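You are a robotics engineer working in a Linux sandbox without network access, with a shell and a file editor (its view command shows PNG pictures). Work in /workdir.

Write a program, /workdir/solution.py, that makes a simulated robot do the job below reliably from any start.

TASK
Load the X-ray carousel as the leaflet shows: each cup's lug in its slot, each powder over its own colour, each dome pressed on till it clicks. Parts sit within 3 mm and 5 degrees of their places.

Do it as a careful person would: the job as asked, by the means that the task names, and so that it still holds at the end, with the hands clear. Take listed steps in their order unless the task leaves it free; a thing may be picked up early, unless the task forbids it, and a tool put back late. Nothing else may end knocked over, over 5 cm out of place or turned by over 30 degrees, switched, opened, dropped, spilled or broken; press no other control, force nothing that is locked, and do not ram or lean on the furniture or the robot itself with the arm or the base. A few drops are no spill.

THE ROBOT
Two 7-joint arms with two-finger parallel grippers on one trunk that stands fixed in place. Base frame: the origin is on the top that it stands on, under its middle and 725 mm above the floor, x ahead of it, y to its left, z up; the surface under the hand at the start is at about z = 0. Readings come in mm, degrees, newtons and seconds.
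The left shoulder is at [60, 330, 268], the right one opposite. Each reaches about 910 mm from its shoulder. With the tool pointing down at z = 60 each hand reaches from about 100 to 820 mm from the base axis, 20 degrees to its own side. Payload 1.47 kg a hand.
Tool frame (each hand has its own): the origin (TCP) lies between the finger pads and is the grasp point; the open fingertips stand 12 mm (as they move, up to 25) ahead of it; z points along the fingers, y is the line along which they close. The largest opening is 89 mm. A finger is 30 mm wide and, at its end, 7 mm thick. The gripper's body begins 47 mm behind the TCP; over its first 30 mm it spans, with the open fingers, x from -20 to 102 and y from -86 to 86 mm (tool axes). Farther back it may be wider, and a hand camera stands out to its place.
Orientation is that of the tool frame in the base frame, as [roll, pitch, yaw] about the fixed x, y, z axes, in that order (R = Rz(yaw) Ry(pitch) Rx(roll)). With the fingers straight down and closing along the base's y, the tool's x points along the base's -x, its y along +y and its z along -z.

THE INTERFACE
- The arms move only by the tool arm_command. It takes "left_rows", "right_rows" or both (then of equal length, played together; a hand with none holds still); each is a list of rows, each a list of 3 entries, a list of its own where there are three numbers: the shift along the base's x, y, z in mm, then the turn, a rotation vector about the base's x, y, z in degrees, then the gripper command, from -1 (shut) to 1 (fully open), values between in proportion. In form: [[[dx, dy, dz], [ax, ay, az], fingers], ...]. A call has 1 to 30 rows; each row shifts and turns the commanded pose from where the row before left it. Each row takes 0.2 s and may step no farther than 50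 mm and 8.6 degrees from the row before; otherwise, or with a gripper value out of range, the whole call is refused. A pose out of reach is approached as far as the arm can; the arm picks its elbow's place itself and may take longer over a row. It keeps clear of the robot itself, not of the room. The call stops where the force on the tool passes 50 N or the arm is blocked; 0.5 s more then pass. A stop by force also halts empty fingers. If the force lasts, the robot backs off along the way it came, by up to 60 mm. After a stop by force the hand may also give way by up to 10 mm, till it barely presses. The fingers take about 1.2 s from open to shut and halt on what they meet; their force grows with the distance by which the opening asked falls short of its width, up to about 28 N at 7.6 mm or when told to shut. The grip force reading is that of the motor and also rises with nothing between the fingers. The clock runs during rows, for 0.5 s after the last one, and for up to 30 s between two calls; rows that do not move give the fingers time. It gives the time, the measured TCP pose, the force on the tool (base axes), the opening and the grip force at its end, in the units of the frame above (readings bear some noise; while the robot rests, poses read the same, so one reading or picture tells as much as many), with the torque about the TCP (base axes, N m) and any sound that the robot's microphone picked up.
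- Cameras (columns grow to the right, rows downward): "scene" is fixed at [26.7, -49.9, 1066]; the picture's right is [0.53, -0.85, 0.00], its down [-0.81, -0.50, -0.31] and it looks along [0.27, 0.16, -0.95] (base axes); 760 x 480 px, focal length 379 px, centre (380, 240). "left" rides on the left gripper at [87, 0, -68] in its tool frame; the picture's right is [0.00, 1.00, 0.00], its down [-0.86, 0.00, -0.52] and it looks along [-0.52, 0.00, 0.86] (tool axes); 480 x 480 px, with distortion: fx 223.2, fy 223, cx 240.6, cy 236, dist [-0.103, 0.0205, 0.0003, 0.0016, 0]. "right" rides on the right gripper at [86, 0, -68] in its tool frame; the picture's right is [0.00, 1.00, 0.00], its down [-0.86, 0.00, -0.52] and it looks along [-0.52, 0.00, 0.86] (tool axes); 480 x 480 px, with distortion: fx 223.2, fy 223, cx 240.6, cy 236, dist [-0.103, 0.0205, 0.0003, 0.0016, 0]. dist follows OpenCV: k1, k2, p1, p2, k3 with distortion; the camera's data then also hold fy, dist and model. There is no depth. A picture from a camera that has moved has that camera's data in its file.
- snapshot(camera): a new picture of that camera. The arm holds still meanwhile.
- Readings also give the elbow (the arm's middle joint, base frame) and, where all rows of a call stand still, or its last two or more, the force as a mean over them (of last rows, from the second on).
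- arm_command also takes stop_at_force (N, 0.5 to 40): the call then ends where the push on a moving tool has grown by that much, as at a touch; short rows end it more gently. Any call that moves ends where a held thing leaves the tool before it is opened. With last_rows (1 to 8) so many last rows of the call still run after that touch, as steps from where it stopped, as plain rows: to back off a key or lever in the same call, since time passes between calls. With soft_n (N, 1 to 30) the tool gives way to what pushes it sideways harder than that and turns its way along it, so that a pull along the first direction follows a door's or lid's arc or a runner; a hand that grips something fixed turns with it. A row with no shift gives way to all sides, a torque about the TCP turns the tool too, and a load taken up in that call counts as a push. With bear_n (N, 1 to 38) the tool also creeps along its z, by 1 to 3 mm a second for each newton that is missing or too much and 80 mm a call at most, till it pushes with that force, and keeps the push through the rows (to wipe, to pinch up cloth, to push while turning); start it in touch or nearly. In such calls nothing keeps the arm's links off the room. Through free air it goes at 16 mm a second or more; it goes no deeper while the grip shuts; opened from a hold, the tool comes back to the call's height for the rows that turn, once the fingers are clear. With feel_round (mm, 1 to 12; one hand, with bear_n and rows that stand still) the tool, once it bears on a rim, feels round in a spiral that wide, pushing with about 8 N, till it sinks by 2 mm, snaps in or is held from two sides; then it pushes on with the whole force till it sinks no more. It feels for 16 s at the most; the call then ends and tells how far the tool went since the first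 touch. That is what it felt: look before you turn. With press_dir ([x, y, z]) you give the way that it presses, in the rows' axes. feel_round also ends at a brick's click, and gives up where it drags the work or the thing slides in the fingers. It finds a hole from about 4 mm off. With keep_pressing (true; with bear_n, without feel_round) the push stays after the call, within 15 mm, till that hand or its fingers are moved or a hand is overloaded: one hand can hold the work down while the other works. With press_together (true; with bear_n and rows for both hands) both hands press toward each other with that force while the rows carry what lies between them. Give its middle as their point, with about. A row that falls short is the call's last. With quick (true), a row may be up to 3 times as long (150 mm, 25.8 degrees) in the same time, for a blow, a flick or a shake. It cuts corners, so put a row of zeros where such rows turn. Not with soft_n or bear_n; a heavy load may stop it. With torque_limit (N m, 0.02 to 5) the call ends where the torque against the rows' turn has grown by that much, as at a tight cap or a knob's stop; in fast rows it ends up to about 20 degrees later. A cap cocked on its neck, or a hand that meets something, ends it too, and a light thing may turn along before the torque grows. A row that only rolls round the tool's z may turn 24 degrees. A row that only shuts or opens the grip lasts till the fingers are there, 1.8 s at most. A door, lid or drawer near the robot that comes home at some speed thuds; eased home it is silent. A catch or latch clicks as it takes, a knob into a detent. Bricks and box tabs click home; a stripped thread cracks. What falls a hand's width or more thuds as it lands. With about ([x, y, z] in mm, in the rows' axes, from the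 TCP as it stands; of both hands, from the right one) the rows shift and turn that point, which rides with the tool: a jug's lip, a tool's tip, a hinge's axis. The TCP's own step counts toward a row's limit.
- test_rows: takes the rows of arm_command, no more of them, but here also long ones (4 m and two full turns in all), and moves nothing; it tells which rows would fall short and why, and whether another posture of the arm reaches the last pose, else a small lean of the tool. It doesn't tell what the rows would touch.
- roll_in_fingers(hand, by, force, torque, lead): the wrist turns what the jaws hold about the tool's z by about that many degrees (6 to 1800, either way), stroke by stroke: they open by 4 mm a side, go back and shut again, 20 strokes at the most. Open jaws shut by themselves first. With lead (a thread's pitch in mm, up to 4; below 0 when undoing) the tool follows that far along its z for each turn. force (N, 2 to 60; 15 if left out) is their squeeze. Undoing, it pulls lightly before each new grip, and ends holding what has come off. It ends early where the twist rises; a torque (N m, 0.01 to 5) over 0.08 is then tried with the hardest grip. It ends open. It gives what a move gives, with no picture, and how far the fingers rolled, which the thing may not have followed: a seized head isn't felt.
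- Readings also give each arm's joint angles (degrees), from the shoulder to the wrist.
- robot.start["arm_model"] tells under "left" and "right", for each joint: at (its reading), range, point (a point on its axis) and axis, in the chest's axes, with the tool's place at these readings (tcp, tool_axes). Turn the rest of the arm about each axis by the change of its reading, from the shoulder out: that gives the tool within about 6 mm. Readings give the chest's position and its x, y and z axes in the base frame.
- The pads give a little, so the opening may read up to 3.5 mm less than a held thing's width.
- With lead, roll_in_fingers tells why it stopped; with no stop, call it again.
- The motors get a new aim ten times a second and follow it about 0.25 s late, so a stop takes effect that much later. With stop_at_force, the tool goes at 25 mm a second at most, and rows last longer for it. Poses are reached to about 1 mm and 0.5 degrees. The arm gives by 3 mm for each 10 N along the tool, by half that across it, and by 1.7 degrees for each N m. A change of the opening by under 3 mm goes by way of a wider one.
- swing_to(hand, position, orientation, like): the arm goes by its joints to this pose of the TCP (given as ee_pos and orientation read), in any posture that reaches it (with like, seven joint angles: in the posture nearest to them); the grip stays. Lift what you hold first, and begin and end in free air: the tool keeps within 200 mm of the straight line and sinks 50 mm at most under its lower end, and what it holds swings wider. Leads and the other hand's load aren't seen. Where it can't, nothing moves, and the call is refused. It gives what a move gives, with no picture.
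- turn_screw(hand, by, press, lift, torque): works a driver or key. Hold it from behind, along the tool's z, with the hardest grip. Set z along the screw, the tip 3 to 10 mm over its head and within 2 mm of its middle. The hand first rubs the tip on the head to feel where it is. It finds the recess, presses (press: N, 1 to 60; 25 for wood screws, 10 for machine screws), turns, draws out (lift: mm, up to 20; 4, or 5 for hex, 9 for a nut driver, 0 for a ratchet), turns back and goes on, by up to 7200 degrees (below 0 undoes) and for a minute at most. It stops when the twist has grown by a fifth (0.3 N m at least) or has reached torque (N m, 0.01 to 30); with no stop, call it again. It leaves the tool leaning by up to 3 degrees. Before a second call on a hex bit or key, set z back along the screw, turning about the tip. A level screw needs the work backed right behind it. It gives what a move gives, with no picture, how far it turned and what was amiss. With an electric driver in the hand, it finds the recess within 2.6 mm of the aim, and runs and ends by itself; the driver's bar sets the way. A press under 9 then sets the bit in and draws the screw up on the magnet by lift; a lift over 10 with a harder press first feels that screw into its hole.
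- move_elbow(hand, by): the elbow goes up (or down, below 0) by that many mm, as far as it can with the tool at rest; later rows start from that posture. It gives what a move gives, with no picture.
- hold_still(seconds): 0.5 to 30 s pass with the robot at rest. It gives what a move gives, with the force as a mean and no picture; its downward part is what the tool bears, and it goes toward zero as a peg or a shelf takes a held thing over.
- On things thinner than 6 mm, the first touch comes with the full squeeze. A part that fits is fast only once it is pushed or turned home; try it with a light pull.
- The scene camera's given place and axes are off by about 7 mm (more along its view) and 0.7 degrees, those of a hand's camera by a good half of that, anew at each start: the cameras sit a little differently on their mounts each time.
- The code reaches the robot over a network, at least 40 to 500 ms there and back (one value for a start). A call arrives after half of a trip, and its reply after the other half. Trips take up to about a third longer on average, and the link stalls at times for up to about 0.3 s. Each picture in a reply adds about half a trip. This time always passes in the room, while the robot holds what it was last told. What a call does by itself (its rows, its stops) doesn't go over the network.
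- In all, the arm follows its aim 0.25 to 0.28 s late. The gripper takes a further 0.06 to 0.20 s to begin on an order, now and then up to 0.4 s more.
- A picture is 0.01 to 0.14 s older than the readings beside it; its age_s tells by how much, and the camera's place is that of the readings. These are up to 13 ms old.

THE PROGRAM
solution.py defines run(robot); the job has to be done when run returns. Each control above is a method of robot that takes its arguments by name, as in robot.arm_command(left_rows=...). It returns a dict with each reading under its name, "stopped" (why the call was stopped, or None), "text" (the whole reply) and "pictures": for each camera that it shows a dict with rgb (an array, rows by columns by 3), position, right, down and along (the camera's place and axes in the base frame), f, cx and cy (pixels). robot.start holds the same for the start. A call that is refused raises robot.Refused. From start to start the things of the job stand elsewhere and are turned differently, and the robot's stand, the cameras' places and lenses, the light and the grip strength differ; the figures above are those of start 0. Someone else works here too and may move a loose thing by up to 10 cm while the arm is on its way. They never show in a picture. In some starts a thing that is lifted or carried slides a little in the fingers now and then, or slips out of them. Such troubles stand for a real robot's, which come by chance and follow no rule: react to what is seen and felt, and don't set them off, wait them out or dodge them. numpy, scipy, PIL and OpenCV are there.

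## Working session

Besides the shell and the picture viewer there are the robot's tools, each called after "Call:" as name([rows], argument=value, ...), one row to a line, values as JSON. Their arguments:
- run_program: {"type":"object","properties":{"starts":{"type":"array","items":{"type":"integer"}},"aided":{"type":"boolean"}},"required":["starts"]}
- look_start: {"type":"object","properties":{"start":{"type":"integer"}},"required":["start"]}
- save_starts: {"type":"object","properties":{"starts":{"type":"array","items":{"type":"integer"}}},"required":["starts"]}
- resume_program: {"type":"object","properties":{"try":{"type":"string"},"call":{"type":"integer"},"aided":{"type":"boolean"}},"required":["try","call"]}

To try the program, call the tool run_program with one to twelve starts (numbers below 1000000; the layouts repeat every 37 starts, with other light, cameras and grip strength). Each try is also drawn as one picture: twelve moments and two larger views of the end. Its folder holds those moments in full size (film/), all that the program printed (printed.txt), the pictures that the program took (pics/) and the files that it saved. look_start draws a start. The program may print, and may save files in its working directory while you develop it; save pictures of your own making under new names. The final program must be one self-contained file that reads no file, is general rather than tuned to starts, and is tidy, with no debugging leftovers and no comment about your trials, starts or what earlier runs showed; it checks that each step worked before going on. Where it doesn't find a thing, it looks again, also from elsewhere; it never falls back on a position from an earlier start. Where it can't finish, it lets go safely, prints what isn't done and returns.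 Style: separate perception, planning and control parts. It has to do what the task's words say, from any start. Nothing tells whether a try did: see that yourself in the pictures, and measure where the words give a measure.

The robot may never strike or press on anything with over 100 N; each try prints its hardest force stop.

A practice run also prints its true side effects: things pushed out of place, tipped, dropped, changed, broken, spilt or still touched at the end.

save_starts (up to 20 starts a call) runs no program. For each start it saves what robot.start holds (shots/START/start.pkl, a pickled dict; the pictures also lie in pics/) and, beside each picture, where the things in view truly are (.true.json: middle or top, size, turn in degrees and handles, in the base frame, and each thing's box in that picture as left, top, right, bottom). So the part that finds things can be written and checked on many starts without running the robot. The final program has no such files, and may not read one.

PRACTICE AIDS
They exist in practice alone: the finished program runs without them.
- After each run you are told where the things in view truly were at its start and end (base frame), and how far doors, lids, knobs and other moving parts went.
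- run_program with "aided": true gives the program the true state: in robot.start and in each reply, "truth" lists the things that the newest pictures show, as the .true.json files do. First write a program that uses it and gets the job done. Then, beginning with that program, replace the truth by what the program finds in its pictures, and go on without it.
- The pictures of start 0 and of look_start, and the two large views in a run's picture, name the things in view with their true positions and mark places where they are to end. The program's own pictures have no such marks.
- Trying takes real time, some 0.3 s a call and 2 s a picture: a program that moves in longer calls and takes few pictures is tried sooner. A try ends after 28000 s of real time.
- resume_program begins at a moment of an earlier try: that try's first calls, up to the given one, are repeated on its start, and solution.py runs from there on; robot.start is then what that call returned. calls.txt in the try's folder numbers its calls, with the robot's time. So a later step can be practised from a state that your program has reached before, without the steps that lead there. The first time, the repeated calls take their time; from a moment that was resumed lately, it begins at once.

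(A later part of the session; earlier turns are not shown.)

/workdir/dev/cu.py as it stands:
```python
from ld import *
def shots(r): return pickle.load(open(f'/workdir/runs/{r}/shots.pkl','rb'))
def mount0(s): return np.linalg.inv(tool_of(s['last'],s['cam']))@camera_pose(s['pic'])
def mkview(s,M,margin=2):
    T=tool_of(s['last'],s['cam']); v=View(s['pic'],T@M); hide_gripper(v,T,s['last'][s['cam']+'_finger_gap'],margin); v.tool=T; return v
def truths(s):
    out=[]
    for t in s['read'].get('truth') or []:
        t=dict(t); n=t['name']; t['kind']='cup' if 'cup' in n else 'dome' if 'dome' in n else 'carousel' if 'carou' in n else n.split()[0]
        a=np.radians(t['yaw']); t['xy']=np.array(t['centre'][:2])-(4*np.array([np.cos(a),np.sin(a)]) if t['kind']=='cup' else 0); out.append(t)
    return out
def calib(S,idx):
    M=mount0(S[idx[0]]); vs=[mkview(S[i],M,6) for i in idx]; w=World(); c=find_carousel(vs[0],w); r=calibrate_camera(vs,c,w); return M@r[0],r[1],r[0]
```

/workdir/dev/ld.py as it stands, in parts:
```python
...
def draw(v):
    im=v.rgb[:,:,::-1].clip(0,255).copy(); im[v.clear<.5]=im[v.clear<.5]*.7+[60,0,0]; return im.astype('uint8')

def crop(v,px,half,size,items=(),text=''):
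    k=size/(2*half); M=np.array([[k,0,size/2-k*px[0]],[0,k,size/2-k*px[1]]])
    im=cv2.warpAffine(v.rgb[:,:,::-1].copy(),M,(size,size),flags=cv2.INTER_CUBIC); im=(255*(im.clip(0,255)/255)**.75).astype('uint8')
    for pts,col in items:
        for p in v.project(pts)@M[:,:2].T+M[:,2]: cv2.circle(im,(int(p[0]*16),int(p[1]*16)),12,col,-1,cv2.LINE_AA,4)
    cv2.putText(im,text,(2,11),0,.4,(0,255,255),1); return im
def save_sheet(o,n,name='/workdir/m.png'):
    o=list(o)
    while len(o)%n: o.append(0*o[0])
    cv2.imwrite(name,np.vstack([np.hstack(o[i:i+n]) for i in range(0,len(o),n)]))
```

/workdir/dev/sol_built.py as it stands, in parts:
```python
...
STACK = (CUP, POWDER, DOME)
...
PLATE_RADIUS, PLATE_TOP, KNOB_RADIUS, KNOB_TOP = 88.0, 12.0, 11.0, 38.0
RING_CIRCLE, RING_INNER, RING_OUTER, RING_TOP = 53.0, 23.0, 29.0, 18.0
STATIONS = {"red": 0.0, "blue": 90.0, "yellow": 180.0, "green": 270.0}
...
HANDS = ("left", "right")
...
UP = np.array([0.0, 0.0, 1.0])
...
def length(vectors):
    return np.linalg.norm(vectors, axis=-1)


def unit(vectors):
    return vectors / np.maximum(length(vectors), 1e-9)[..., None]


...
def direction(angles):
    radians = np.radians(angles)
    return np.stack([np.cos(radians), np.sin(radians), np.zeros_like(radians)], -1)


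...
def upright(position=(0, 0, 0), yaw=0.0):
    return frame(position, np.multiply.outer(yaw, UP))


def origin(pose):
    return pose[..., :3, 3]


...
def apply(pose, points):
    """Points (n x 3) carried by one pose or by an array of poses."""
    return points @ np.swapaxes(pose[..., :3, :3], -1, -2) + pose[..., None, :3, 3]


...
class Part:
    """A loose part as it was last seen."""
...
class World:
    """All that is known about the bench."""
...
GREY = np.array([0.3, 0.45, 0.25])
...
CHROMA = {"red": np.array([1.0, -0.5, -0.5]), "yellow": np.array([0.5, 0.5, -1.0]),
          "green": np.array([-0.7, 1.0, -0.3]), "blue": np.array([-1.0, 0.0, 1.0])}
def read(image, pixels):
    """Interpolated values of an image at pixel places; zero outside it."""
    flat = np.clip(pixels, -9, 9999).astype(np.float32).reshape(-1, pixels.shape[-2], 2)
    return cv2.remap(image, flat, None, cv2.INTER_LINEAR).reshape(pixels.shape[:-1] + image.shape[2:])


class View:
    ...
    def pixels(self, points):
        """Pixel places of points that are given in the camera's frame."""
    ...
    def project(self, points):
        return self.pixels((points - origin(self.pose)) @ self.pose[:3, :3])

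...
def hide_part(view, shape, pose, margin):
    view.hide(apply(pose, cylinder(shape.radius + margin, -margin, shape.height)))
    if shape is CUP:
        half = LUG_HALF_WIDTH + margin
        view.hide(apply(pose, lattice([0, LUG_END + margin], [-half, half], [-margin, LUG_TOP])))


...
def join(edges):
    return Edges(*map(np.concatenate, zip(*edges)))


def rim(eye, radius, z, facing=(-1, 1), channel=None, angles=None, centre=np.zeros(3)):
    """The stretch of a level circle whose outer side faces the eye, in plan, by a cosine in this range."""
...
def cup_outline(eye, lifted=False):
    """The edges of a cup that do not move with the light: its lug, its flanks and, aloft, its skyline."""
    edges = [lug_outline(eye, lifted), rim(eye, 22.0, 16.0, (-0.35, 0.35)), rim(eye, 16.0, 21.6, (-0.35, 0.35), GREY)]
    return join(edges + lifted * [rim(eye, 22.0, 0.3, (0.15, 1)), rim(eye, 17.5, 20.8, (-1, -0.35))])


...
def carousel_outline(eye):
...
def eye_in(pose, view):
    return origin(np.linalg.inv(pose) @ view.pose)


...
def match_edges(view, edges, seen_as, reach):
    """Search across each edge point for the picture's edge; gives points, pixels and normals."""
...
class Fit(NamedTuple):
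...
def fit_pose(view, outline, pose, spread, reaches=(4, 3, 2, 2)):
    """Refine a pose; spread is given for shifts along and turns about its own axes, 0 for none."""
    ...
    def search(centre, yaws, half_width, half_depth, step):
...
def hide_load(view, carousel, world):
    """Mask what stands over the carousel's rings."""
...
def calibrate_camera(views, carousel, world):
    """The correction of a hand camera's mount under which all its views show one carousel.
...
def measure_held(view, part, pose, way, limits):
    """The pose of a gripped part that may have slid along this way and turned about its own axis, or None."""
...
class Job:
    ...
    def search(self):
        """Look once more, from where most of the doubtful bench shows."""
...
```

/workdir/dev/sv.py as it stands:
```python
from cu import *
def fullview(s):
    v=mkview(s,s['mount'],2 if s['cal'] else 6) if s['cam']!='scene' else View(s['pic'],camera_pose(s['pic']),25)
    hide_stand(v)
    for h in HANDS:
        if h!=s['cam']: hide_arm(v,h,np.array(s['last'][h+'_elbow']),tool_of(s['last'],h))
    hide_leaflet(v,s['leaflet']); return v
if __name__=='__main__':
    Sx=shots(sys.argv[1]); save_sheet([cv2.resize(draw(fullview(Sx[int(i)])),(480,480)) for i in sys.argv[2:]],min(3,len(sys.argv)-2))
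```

```bash
cd /workdir && sed -n 47p runs/016_start121/log.txt | cut -c100-; sed -n 46p runs/016_start139/log.txt | cut -c100-; sed -n 38,42p runs/016_start121/calls.txt | cut -c1-300; grep -h "reach_for ->" runs/01[1-6]*/log.txt | sed 's/.*tool \[ *//; s/\].*//' | awk '$1<225{printf "%d/%d/%d ",$1,$4,$5}'; cd dev; cat > k11.py <<'E'
from sv import *
o=[]
for r in sorted(glob.glob('../runs/01[4-9]*/shots.pkl')):
    r=r.split('/')[2]; Sx=shots(r); I=[i for i,s in enumerate(Sx) if 'calibrate' in s['tag'] and s['cam']!='scene']
    for k in range(0,len(I)-2,3):
        ss=[Sx[i] for i in I[k:k+3]]; vs=[fullview(s) for s in ss]; w=World(ss[2]['leaflet'],ss[2]['carousel'],loaded=ss[2]['loaded'])
        fo=S.fit_outline; F=[]
        S.fit_outline=lambda *a:(F.append(fo(*a)),F[-1])[1]
        res=calibrate_camera(vs,w.carousel,w); S.fit_outline=fo
        T=[[t for t in truths(s) if t['kind']=='carousel'][0]['xy'] for s in ss]
        if F[-1].share<.82 or F[-1].count<55: print(r,I[k],ss[0]['cam'],res is not None,F[-1].values,f'{F[-1].share:.2f}',F[-1].count,'moved',length(T[0]-T[2]).round(),'start err',origin(w.carousel)[:2]-T[2])
        if res is None and len(o)<9 and (r,I[k])!=('016_start112',43): o+=[cv2.resize(draw(v),(330,330)) for v in vs]
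save_sheet(o,3)
E
python3 k11.py
```

```text
0.1] gap 57.5 J [-36 -39  24 181  24  38  52]   
5 -0.2] gap 58.0 J [-45 -42  24 181  24  42  27]   
38 75.0 s test_rows
39 76.5 s arm_command
40 78.1 s arm_command
41 79.4 s arm_command
42 81.1 s arm_command
203/-104/0 202/-145/0 197/-131/0 118/-1/24 133/-16/18 151/-47/18 203/125/0 206/-73/-12 222/-91/0 187/-55/6 161/13/12 113/-4/24 97/0/36 183/21/6 105/2/24 171/-30/12 174/6/6 202/66/0 202/66/0 124/14/24 216/49/0 168/-39/12 213/148/0 134/14/18 202/-144/0 197/-141/0 222/-91/0 188/-136/-6 169/0/12 205/-75/0 128/43/36 166/-25/12 199/41/0 194/112/-6 200/51/0 223/35/0 014_start3 58 right True [-2.74  1.31 -5.41  0.04  0.21  0.17 -0.64  0.03 -0.37] 0.79 122 moved 0.0 start err [ 0.25 -0.7 ]
014_start33 36 right True [ 1.61  4.9   1.28 -0.05 -0.13 -0.03  0.24 -0.06  0.06] 0.80 164 moved 0.0 start err [-0.22  0.38]
016_start112 38 right False [-0.89 -4.04 -0.52  0.23  0.16  0.17  0.03 -0.27 -0.38] 0.70 86 moved 0.0 start err [ 0.11 -0.42]
016_start112 43 right False [-1.47 -4.37 -0.42  0.19  0.29  0.21  0.14 -0.33 -0.37] 0.70 83 moved 0.0 start err [ 0.11 -0.42]
016_start112 64 right True [-1.36 -0.33 -1.04  1.04  0.3   0.21  0.49  0.28 -0.41] 0.73 74 moved 0.0 start err [ 0.85 -0.64]
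016_start114 27 right True [-1.42  1.66  6.56  0.12  0.11  0.14 -0.05  0.37  0.15] 0.76 131 moved 0.0 start err [-0.58 -0.62]
016_start119 30 right True [-3.79 -2.6   0.03  0.17  0.    0.12 -0.06 -0.69 -0.46] 0.80 105 moved 0.0 start err [ 0.41 -0.54]
016_start127 0 left False [ 0.55  3.72  2.45  0.18  0.08 -0.11 -1.93 -4.08  0.16] 0.03 6 moved 66.0 start err [ 4.31 -1.68]
016_start127 17 right True [-1.95 -2.37  5.42 -0.21  0.22  0.2  -0.1  -0.18  0.66] 0.78 144 moved 0.0 start err [ 0.79 -0.18]
016_start132 44 right True [ 3.17 -0.25 -2.2   0.06 -0.47 -0.46 -0.12 -0.28 -0.53] 0.71 101 moved 0.0 start err [-0.08  0.4 ]
016_start139 36 right False [-1.37  1.53 -2.28  0.2  -0.41 -0.11 -0.29 -0.81  0.19] 0.69 112 moved 0.0 start err [ 0.34 -1.14]
016_start139 41 right True [-1.61  1.64 -2.23  0.22 -0.34 -0.2  -0.39 -0.93  0.25] 0.76 130 moved 0.0 start err [ 0.34 -1.14]
```

View /workdir/m.png

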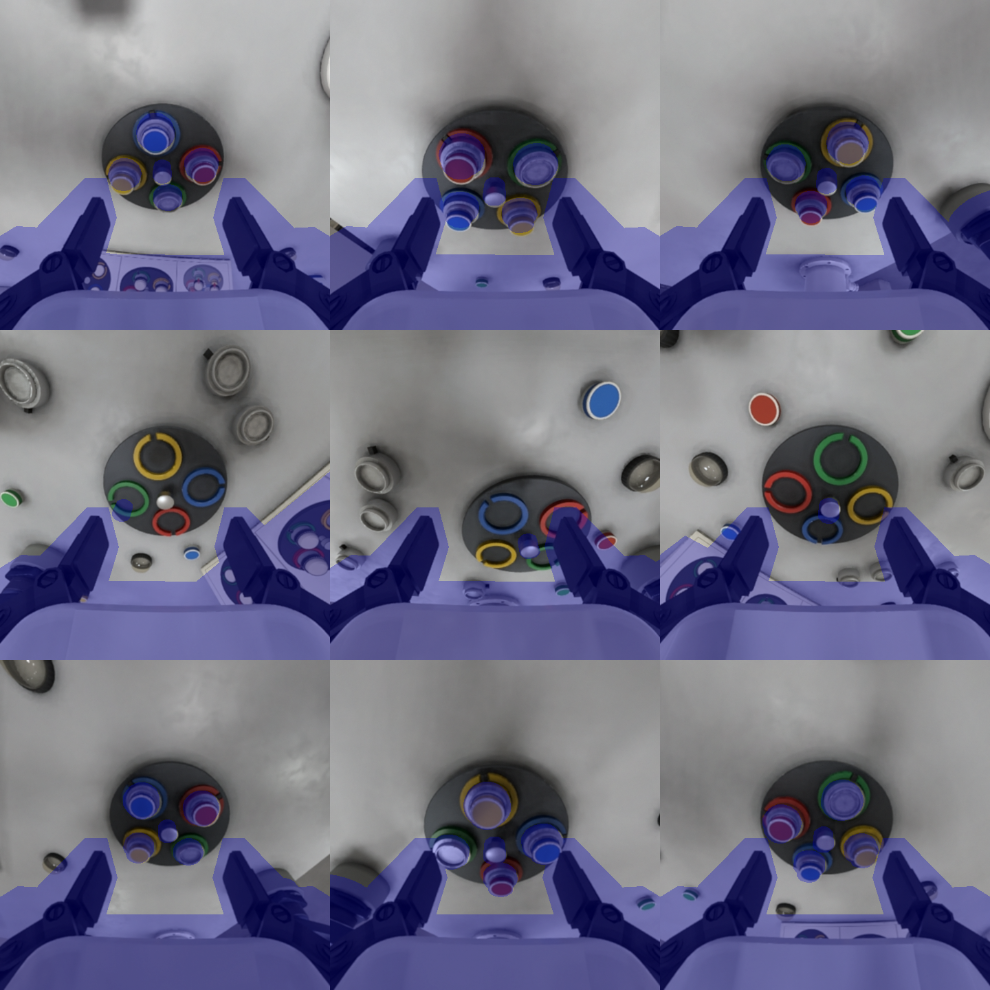

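```bash
cd /workdir/dev && cat > ins.py <<'E'
import re,sys,glob,numpy as np,collections
N=collections.Counter()
def arr(s): return np.array([float(x) for x in s.split()])
for f in sorted(glob.glob(f'/workdir/runs/{sys.argv[1]}_*/log.txt')):
    L=open(f).read().split('\n'); cur=None
    for i,l in enumerate(L):
        if l.startswith('reach_for'): name=re.search(r'= (\w+ [a-z ]+) \[',l).group(1)
        if 'reach_for ->' in l: lean=arr(re.search(r'tool \[([^\]]*)',l).group(1))[4]
        if l.startswith('insert'): cur=[]; i0=i
        if cur is not None and 'touch_down ->' in l:
            h=re.search(r'HELD d\[([^\]]*)\] yaw (\S+) tilt (\S+)',L[i-1]); o=arr(re.search(r'\[([^\]]*)',l).group(1))
            cur.append(f"[{o[0]} {o[1]} {o[2]}]"); held=h and f"held {arr(h.group(1))} y{h.group(2) if 'cup' in name else ''} t{h.group(3)}"
        if 'insert ->' in l:
            N[name.split()[-1],len(cur) if 'True' in l else 'F']+=1
            if (len(cur)>2 or 'False' in l) and len(sys.argv)>2: print(f.split('/')[3][9:],i0,name,f'l{lean:.0f}',*cur,held,l.split()[-1][0])
            cur=None
print(sorted(N.items(),key=str))
E
python3 ins.py 016 v
```

```text
112 328 left green powder l6 [0.1 0.7 3.2] [0.1 -1.3 4.0] [0.2 0.2 0.2] held [-0.   0.5  0.2] y t0 T
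112 469 right dome l-0 [0.2 0.8 5.8] [0.1 -1.0 5.5] [-0.2 0.4 4.6] held [ 2.7 -0.1  0.1] y t1 F
112 483 right dome l-0 [-0.2 0.1 4.2] [0.3 0.3 4.2] [-0.5 0.1 3.0] held [ 1.9 -0.1  0.5] y t3 T
114 80 left cup l-0 [0.8 -0.7 5.2] [-0.2 -0.4 6.1] [-0.5 -0.0 0.1] held [ 0.4 -0.1  0.1] y-0 t0 T
114 144 left cup l-24 [-0.4 -0.1 4.6] [-0.2 -0.4 5.4] [0.2 -0.1 0.0] held [-0.5 -0.3 -0.2] y0 t0 T
114 209 right blue powder l-0 [-0.6 0.5 3.0] [1.2 -0.1 4.7] [-0.4 0.2 -0.1] held [ 2.1 -0.7 -0.1] y t0 T
114 315 right dome l-0 [0.8 0.2 5.4] [-0.5 -0.5 5.0] [-0.3 0.1 1.5] held [2.1 0.  0. ] y t3 T
117 103 left cup l-0 [1.6 0.3 5.3] [-1.1 -0.6 6.1] [0.5 0.1 5.3] held [-1.  -0.2  0.3] y-0 t0 F
119 297 right dome l-0 [-0.1 0.2 3.7] [-0.6 0.7 4.3] [0.9 -0.4 0.5] held [ 0.3 -0.   0. ] y t0 T
119 327 right dome l-0 [0.2 0.2 4.9] [-0.4 -0.1 4.9] [-0.2 -0.1 0.1] held [ 0.8  0.5 -0.4] y t1 T
121 92 right cup l-18 [-0.0 0.6 4.4] [0.0 0.1 4.9] [0.1 0.6 0.3] held [-0.1  0.3  0.3] y-1 t0 T
121 181 left cup l-0 [-0.3 0.7 5.2] [-0.0 -0.5 5.4] [-0.1 0.2 0.4] held [-0.3  0.1  0.4] y1 t1 T
121 353 left dome l-0 [0.8 -0.7 4.1] [-0.4 -0.1 3.4] [0.5 0.4 0.7] held [ 0.5 -0.2  0.2] y t2 T
127 38 left cup l-0 [-0.1 -0.1 4.3] [0.0 0.2 4.5] [0.4 -0.2 2.6] held [-0.2  0.2 -0.4] y2 t0 F
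128 77 left cup l-0 [0.8 -0.3 5.1] [-0.5 -0.4 5.6] [0.5 0.3 5.1] held [-0.6  0.2  0.1] y2 t0 F
128 91 left cup l-0 [0.5 -0.4 5.1] [-0.2 0.2 5.8] [-0.0 0.2 5.2] held [-0.5  0.7  0.2] y2 t1 F
128 105 left cup l-0 [0.3 -0.7 5.3] [0.5 0.1 5.4] [-0.4 -0.1 4.7] held [-0.6  0.3 -0.3] y3 t2 T
131 27 left cup l-0 [0.8 0.1 5.1] [-0.3 0.1 4.0] [0.0 0.0 -0.1] held [-0.2 -0.3 -0.1] y1 t0 T
131 58 left cup l-0 [0.5 0.3 5.4] [0.3 0.6 3.4] [-0.2 -0.3 5.4] held [-0.3 -0.5  0.4] y1 t1 F
131 72 left cup l-0 [-0.4 -0.6 6.2] [-0.1 0.1 3.8] [-0.6 -0.2 4.0] held [-1.2  0.4  1. ] y1 t1 F
131 86 left cup l-0 [0.6 -0.2 5.4] [-0.6 0.4 5.0] [0.5 -0.1 4.7] held [-0.8 -0.4  0.7] y1 t1 T
132 236 right red powder l-0 [-0.0 -1.4 5.1] [0.0 0.9 4.8] [0.1 0.1 0.2] held [2.6 0.1 0.2] y t0 T
132 291 right dome l-0 [-0.3 -0.5 5.0] [0.6 0.9 5.7] [0.1 -0.2 1.3] held [ 1.6 -0.  -0.2] y t1 T
135 58 left cup l-0 [-2.4 -0.7 6.7] [-0.4 1.1 4.7] [0.5 0.3 4.8] held [-0.3  0.  -0.2] y0 t0 F
135 319 left dome l-0 [0.9 1.9 4.8] [0.2 -0.4 4.2] [-0.0 -0.2 0.2] held [-0.7  0.1  0.7] y t0 T
139 341 right dome l-0 [-0.6 -0.5 1.9] [0.6 0.5 2.8] [-0.1 0.1 -2.0] held [ 1.1  0.1 -2.5] y t0 F
139 355 right dome l-0 [0.2 -0.0 2.0] [-0.3 -0.0 1.9] [-0.2 -0.1 1.3] held [ 1.4  0.2 -3.2] y t1 T
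[(('cup', 'F'), 7), (('cup', 1), 30), (('cup', 2), 7), (('cup', 3), 7), (('dome', 'F'), 2), (('dome', 1), 24), (('dome', 2), 4), (('dome', 3), 8), (('powder', 1), 31), (('powder', 2), 2), (('powder', 3), 3)]
```

```bash
cd /workdir/dev && sed -n '66,92p' ../runs/016_start128/log.txt | grep "pick\|check\|insert" | cut -c1-170; sed -n '48,73p' ../runs/016_start131/log.txt | grep "pick\|check\|insert" | cut -c1-170; cat > k1.py <<'E'
from sv import *
o=[]
for r,k in (('016_start128',1),('016_start131',1)):
    Sx=shots(r); i=[i for i,s in enumerate(Sx) if s['tag'][-1]=='pick'][k+(r[-1]=='8')]
    s=Sx[i+1]; v=fullview(s); P=v.tool@Sx[i+2]['grip']; C=Sx[i+2]['carousel']
    o.append(crop(v,v.project(origin(P)),90,420,[(apply(P,cup_outline(eye_in(P,v),True).points),(0,0,255)),(apply(C,carousel_outline(eye_in(C,v)).points),(0,255,0))]))
Sx=shots('016_start114'); s=dict(Sx[28]); s['mount']=Sx[30]['mount']; v=fullview(s); C=Sx[30]['carousel']; hide_load(v,C,World(loaded=s['loaded']))
seen=np.linalg.inv(v.pose)@C; pts,px,nr,_=match_edges(v,carousel_outline(eye_in(C,v)),seen,2); e=((v.pixels(apply(seen,pts))-px)*nr).sum(1)
o.append(crop(v,v.project(origin(C)+15*UP),110,420,[(apply(C,pts[abs(e)<.5]),(0,255,0)),(apply(C,pts[e>=.5]),(255,0,255)),(apply(C,pts[e<=-.5]),(255,255,0))]))
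save_sheet(o,3)
E
python3 k1.py
```

```text
  pick -> [1.03, -0.0, 31.2] pitch 0.1 spin -48.9
  check_grip -> True [1.03, -0.0, 31.2] pitch 0.1 spin -48.9| TRUE sample cup err [-0.4  0.5  0.6] yaw 106.0 tilt 0
insert green (0,) carousel [195.7  65.6   0. ] yaw -166.2 tilt 0.0
  insert -> False
  check_grip -> True [1.03, -0.0, 31.2] pitch 0.1 spin -48.9| TRUE sample cup err [0.6 0.9 0.1] yaw 106.0 tilt 1
insert green (1,) carousel [195.8  65.7   0. ] yaw -166.2 tilt 0.0
  pick -> [0.67, -0.0, 31.6] pitch -0.1 spin 31.5
  check_grip -> True [0.67, -0.01, 33.63] pitch -0.1 spin 33.3| TRUE sample cup err [-1.2  0.4  1.7] yaw 137.0 tilt 1
insert yellow (0,) carousel [178.2  54.5   0. ] yaw -42.5 tilt 0.0
  insert -> False
  check_grip -> True [0.67, -0.01, 33.63] pitch -0.1 spin 33.3| TRUE sample cup err [-0.8 -0.2  0.9] yaw 139.0 tilt 1
insert yellow (1,) carousel [178.2  54.7   0. ] yaw -42.5 tilt 0.0
```

View /workdir/m.png

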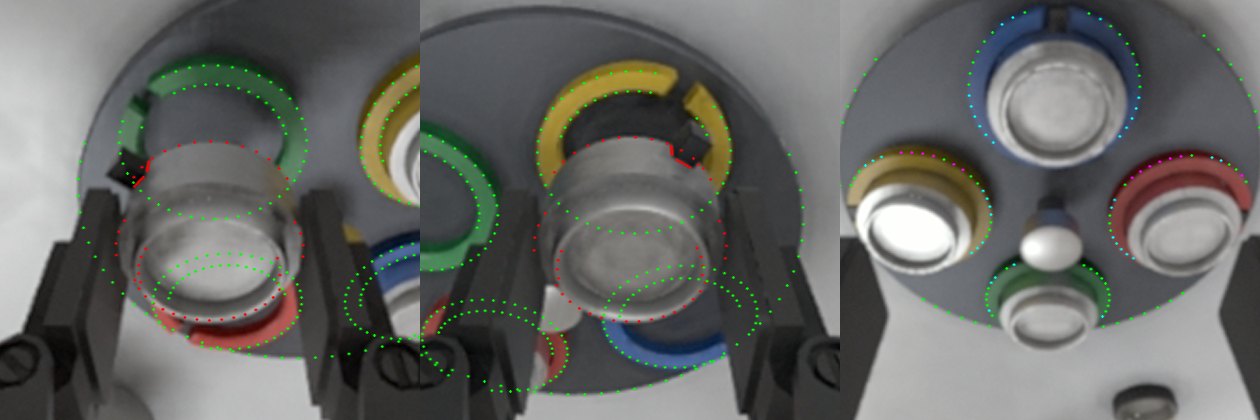

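```bash
cd /workdir/dev && cat > k12.py <<'E'
from sv import *
import os
SH={s.name:s for s in STACK}
if not os.path.exists('/tmp/cal.pkl'):
    D=[]
    for r in sorted(glob.glob('../runs/01[4-9]*/shots.pkl')):
        r=r.split('/')[2]; Sx=shots(r)[:100]
        for h in HANDS:
            I=[i for i,s in enumerate(Sx) if 'calibrate' in s['tag'] and s['cam']==h][-3:]
            if len(I)<3: continue
            P=[(s,n) for s,n in zip(Sx[I[-1]:],Sx[I[-1]+1:]) if s['tag'][-1]=='pick' and s['cam']==h and n['tag'][-1]=='seat' and abs(s['last'][h+'_finger_gap']-n['last'][h+'_finger_gap'])<1][:6]
            if len(P)>1: D.append((r,h,[Sx[i] for i in I],P))
    pickle.dump(D,open('/tmp/cal.pkl','wb'))
D=pickle.load(open('/tmp/cal.pkl','rb'))
def outline(top,foot,inner=(0,1)):
    def f(eye):
        edges = [rim(eye, PLATE_RADIUS, 10.3, (-1, 0), GREY, np.arange(0, 360, 5.0))]
        for colour, angle in STATIONS.items():
            ring = {"angles": angle + np.arange(20, 341, 8.0), "centre": RING_CIRCLE * direction(angle)}
            edges += [rim(eye, RING_OUTER, RING_TOP, top, -CHROMA[colour], **ring), rim(eye, RING_OUTER, PLATE_TOP, foot, -CHROMA[colour], **ring), rim(eye, RING_INNER, RING_TOP, inner, CHROMA[colour], **ring)]
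        return join(edges)
    return f
VAR={'A':outline((-1,1),(2,2)),'B':outline((-1,1),(.3,1)),'C':outline((-1,0),(0,1)),'D':outline((-1,0),(2,2))}
def evaluate(name):
    E=[]
    for r,h,cs,P in D:
        w=World(cs[2]['leaflet'],cs[2]['carousel'],loaded=cs[2]['loaded']); fo=S.fit_outline; F=[]
        S.fit_outline=lambda *a:(F.append(fo(*a)),F[-1]._replace(share=1,count=99))[1]
        corr,_=calibrate_camera([fullview(s) for s in cs],w.carousel,w); S.fit_outline=fo; M=cs[0]['mount']@corr; e=[]
        for s,n in P:
            sh=SH[n['held'][0]]; v=fullview({**s,'mount':M}); u=fullview({**n,'mount':M}); G=v.tool@n['grip']; way=unit(v.tool[:3,0]*[1,1,0])
            t=min(truths(s),key=lambda t:length(t['xy']-origin(G)[:2])); Q=measure_held(v,Part(sh,None,n['held'][1]),G,way,(-5,5))
            if Q is None: continue
            hide_part(u,sh,u.tool@np.linalg.inv(v.tool)@Q,2); tc=[x for x in truths(n) if x['kind']=='carousel'][0]; C0=upright([*tc['xy'],0],tc['yaw']+45)
            hide_load(u,C0,World(loaded=n['loaded'])); C,f=fit_pose(u,S.carousel_outline,C0,(5,5,0,0,0,5),(6,4,3,2,2))
            e.append([(origin(Q)[:2]-t['xy'])@way[:2],(origin(C)-origin(C0))@way,(origin(C)-origin(C0))@u.tool[:3,1],f.share,f.count]); e[-1][1]=(origin(C)-origin(C0))@unit(u.tool[:3,0]*[1,1,0])
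        E.append([sum(w.loaded.values())>0,F[-1].share,*np.median(e,0)[:3],*np.min(e,0)[3:]])
    E=np.array(E,float)
    for k in (0,1):
        x=E[E[:,0]==k]; d=x[:,2]-x[:,3]; print(name,'loaded' if k else 'empty ',len(x),f'share {x[:,1].min():.2f} held/carx/cary mean',x[:,2:5].mean(0),'sd',x[:,2:5].std(0),f'REL {d.mean():.2f} sd {d.std():.2f} max {abs(d).max():.2f} seat share {x[:,5].min():.2f} n {x[:,6].min():.0f}',flush=True)
if __name__=='__main__':
    for name in sys.argv[1]: S.carousel_outline=VAR[name]; evaluate(name)
E
python3 k12.py ""; (python3 k12.py AB > a.txt 2>&1 & python3 k12.py CD > b.txt 2>&1; wait); cat a.txt b.txt
```

```text
A empty  18 share 0.83 held/carx/cary mean [ 0.31  0.09 -0.  ] sd [0.25 0.23 0.22] REL 0.22 sd 0.34 max 0.78 seat share 0.67 n 52
A loaded 8 share 0.71 held/carx/cary mean [-1.03 -0.31  0.23] sd [0.47 0.36 0.25] REL -0.72 sd 0.26 max 1.08 seat share 0.65 n 37
B empty  18 share 0.76 held/carx/cary mean [ 0.37  0.14 -0.01] sd [0.25 0.21 0.22] REL 0.24 sd 0.33 max 0.86 seat share 0.72 n 71
B loaded 8 share 0.71 held/carx/cary mean [-0.44 -0.19  0.23] sd [0.27 0.34 0.27] REL -0.25 sd 0.29 max 0.64 seat share 0.70 n 54
C empty  18 share 0.81 held/carx/cary mean [ 0.62  0.16 -0.02] sd [0.27 0.22 0.22] REL 0.46 sd 0.35 max 1.06 seat share 0.73 n 61
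C loaded 8 share 0.67 held/carx/cary mean [0.25 0.04 0.16] sd [0.41 0.27 0.29] REL 0.21 sd 0.52 max 1.15 seat share 0.76 n 47
D empty  18 share 0.94 held/carx/cary mean [ 0.59  0.05 -0.01] sd [0.26 0.2  0.23] REL 0.54 sd 0.34 max 1.07 seat share 0.75 n 31
D loaded 8 share 0.78 held/carx/cary mean [-0.15 -0.12  0.23] sd [0.86 0.31 0.2 ] REL -0.03 sd 0.63 max 1.00 seat share 0.68 n 25
```

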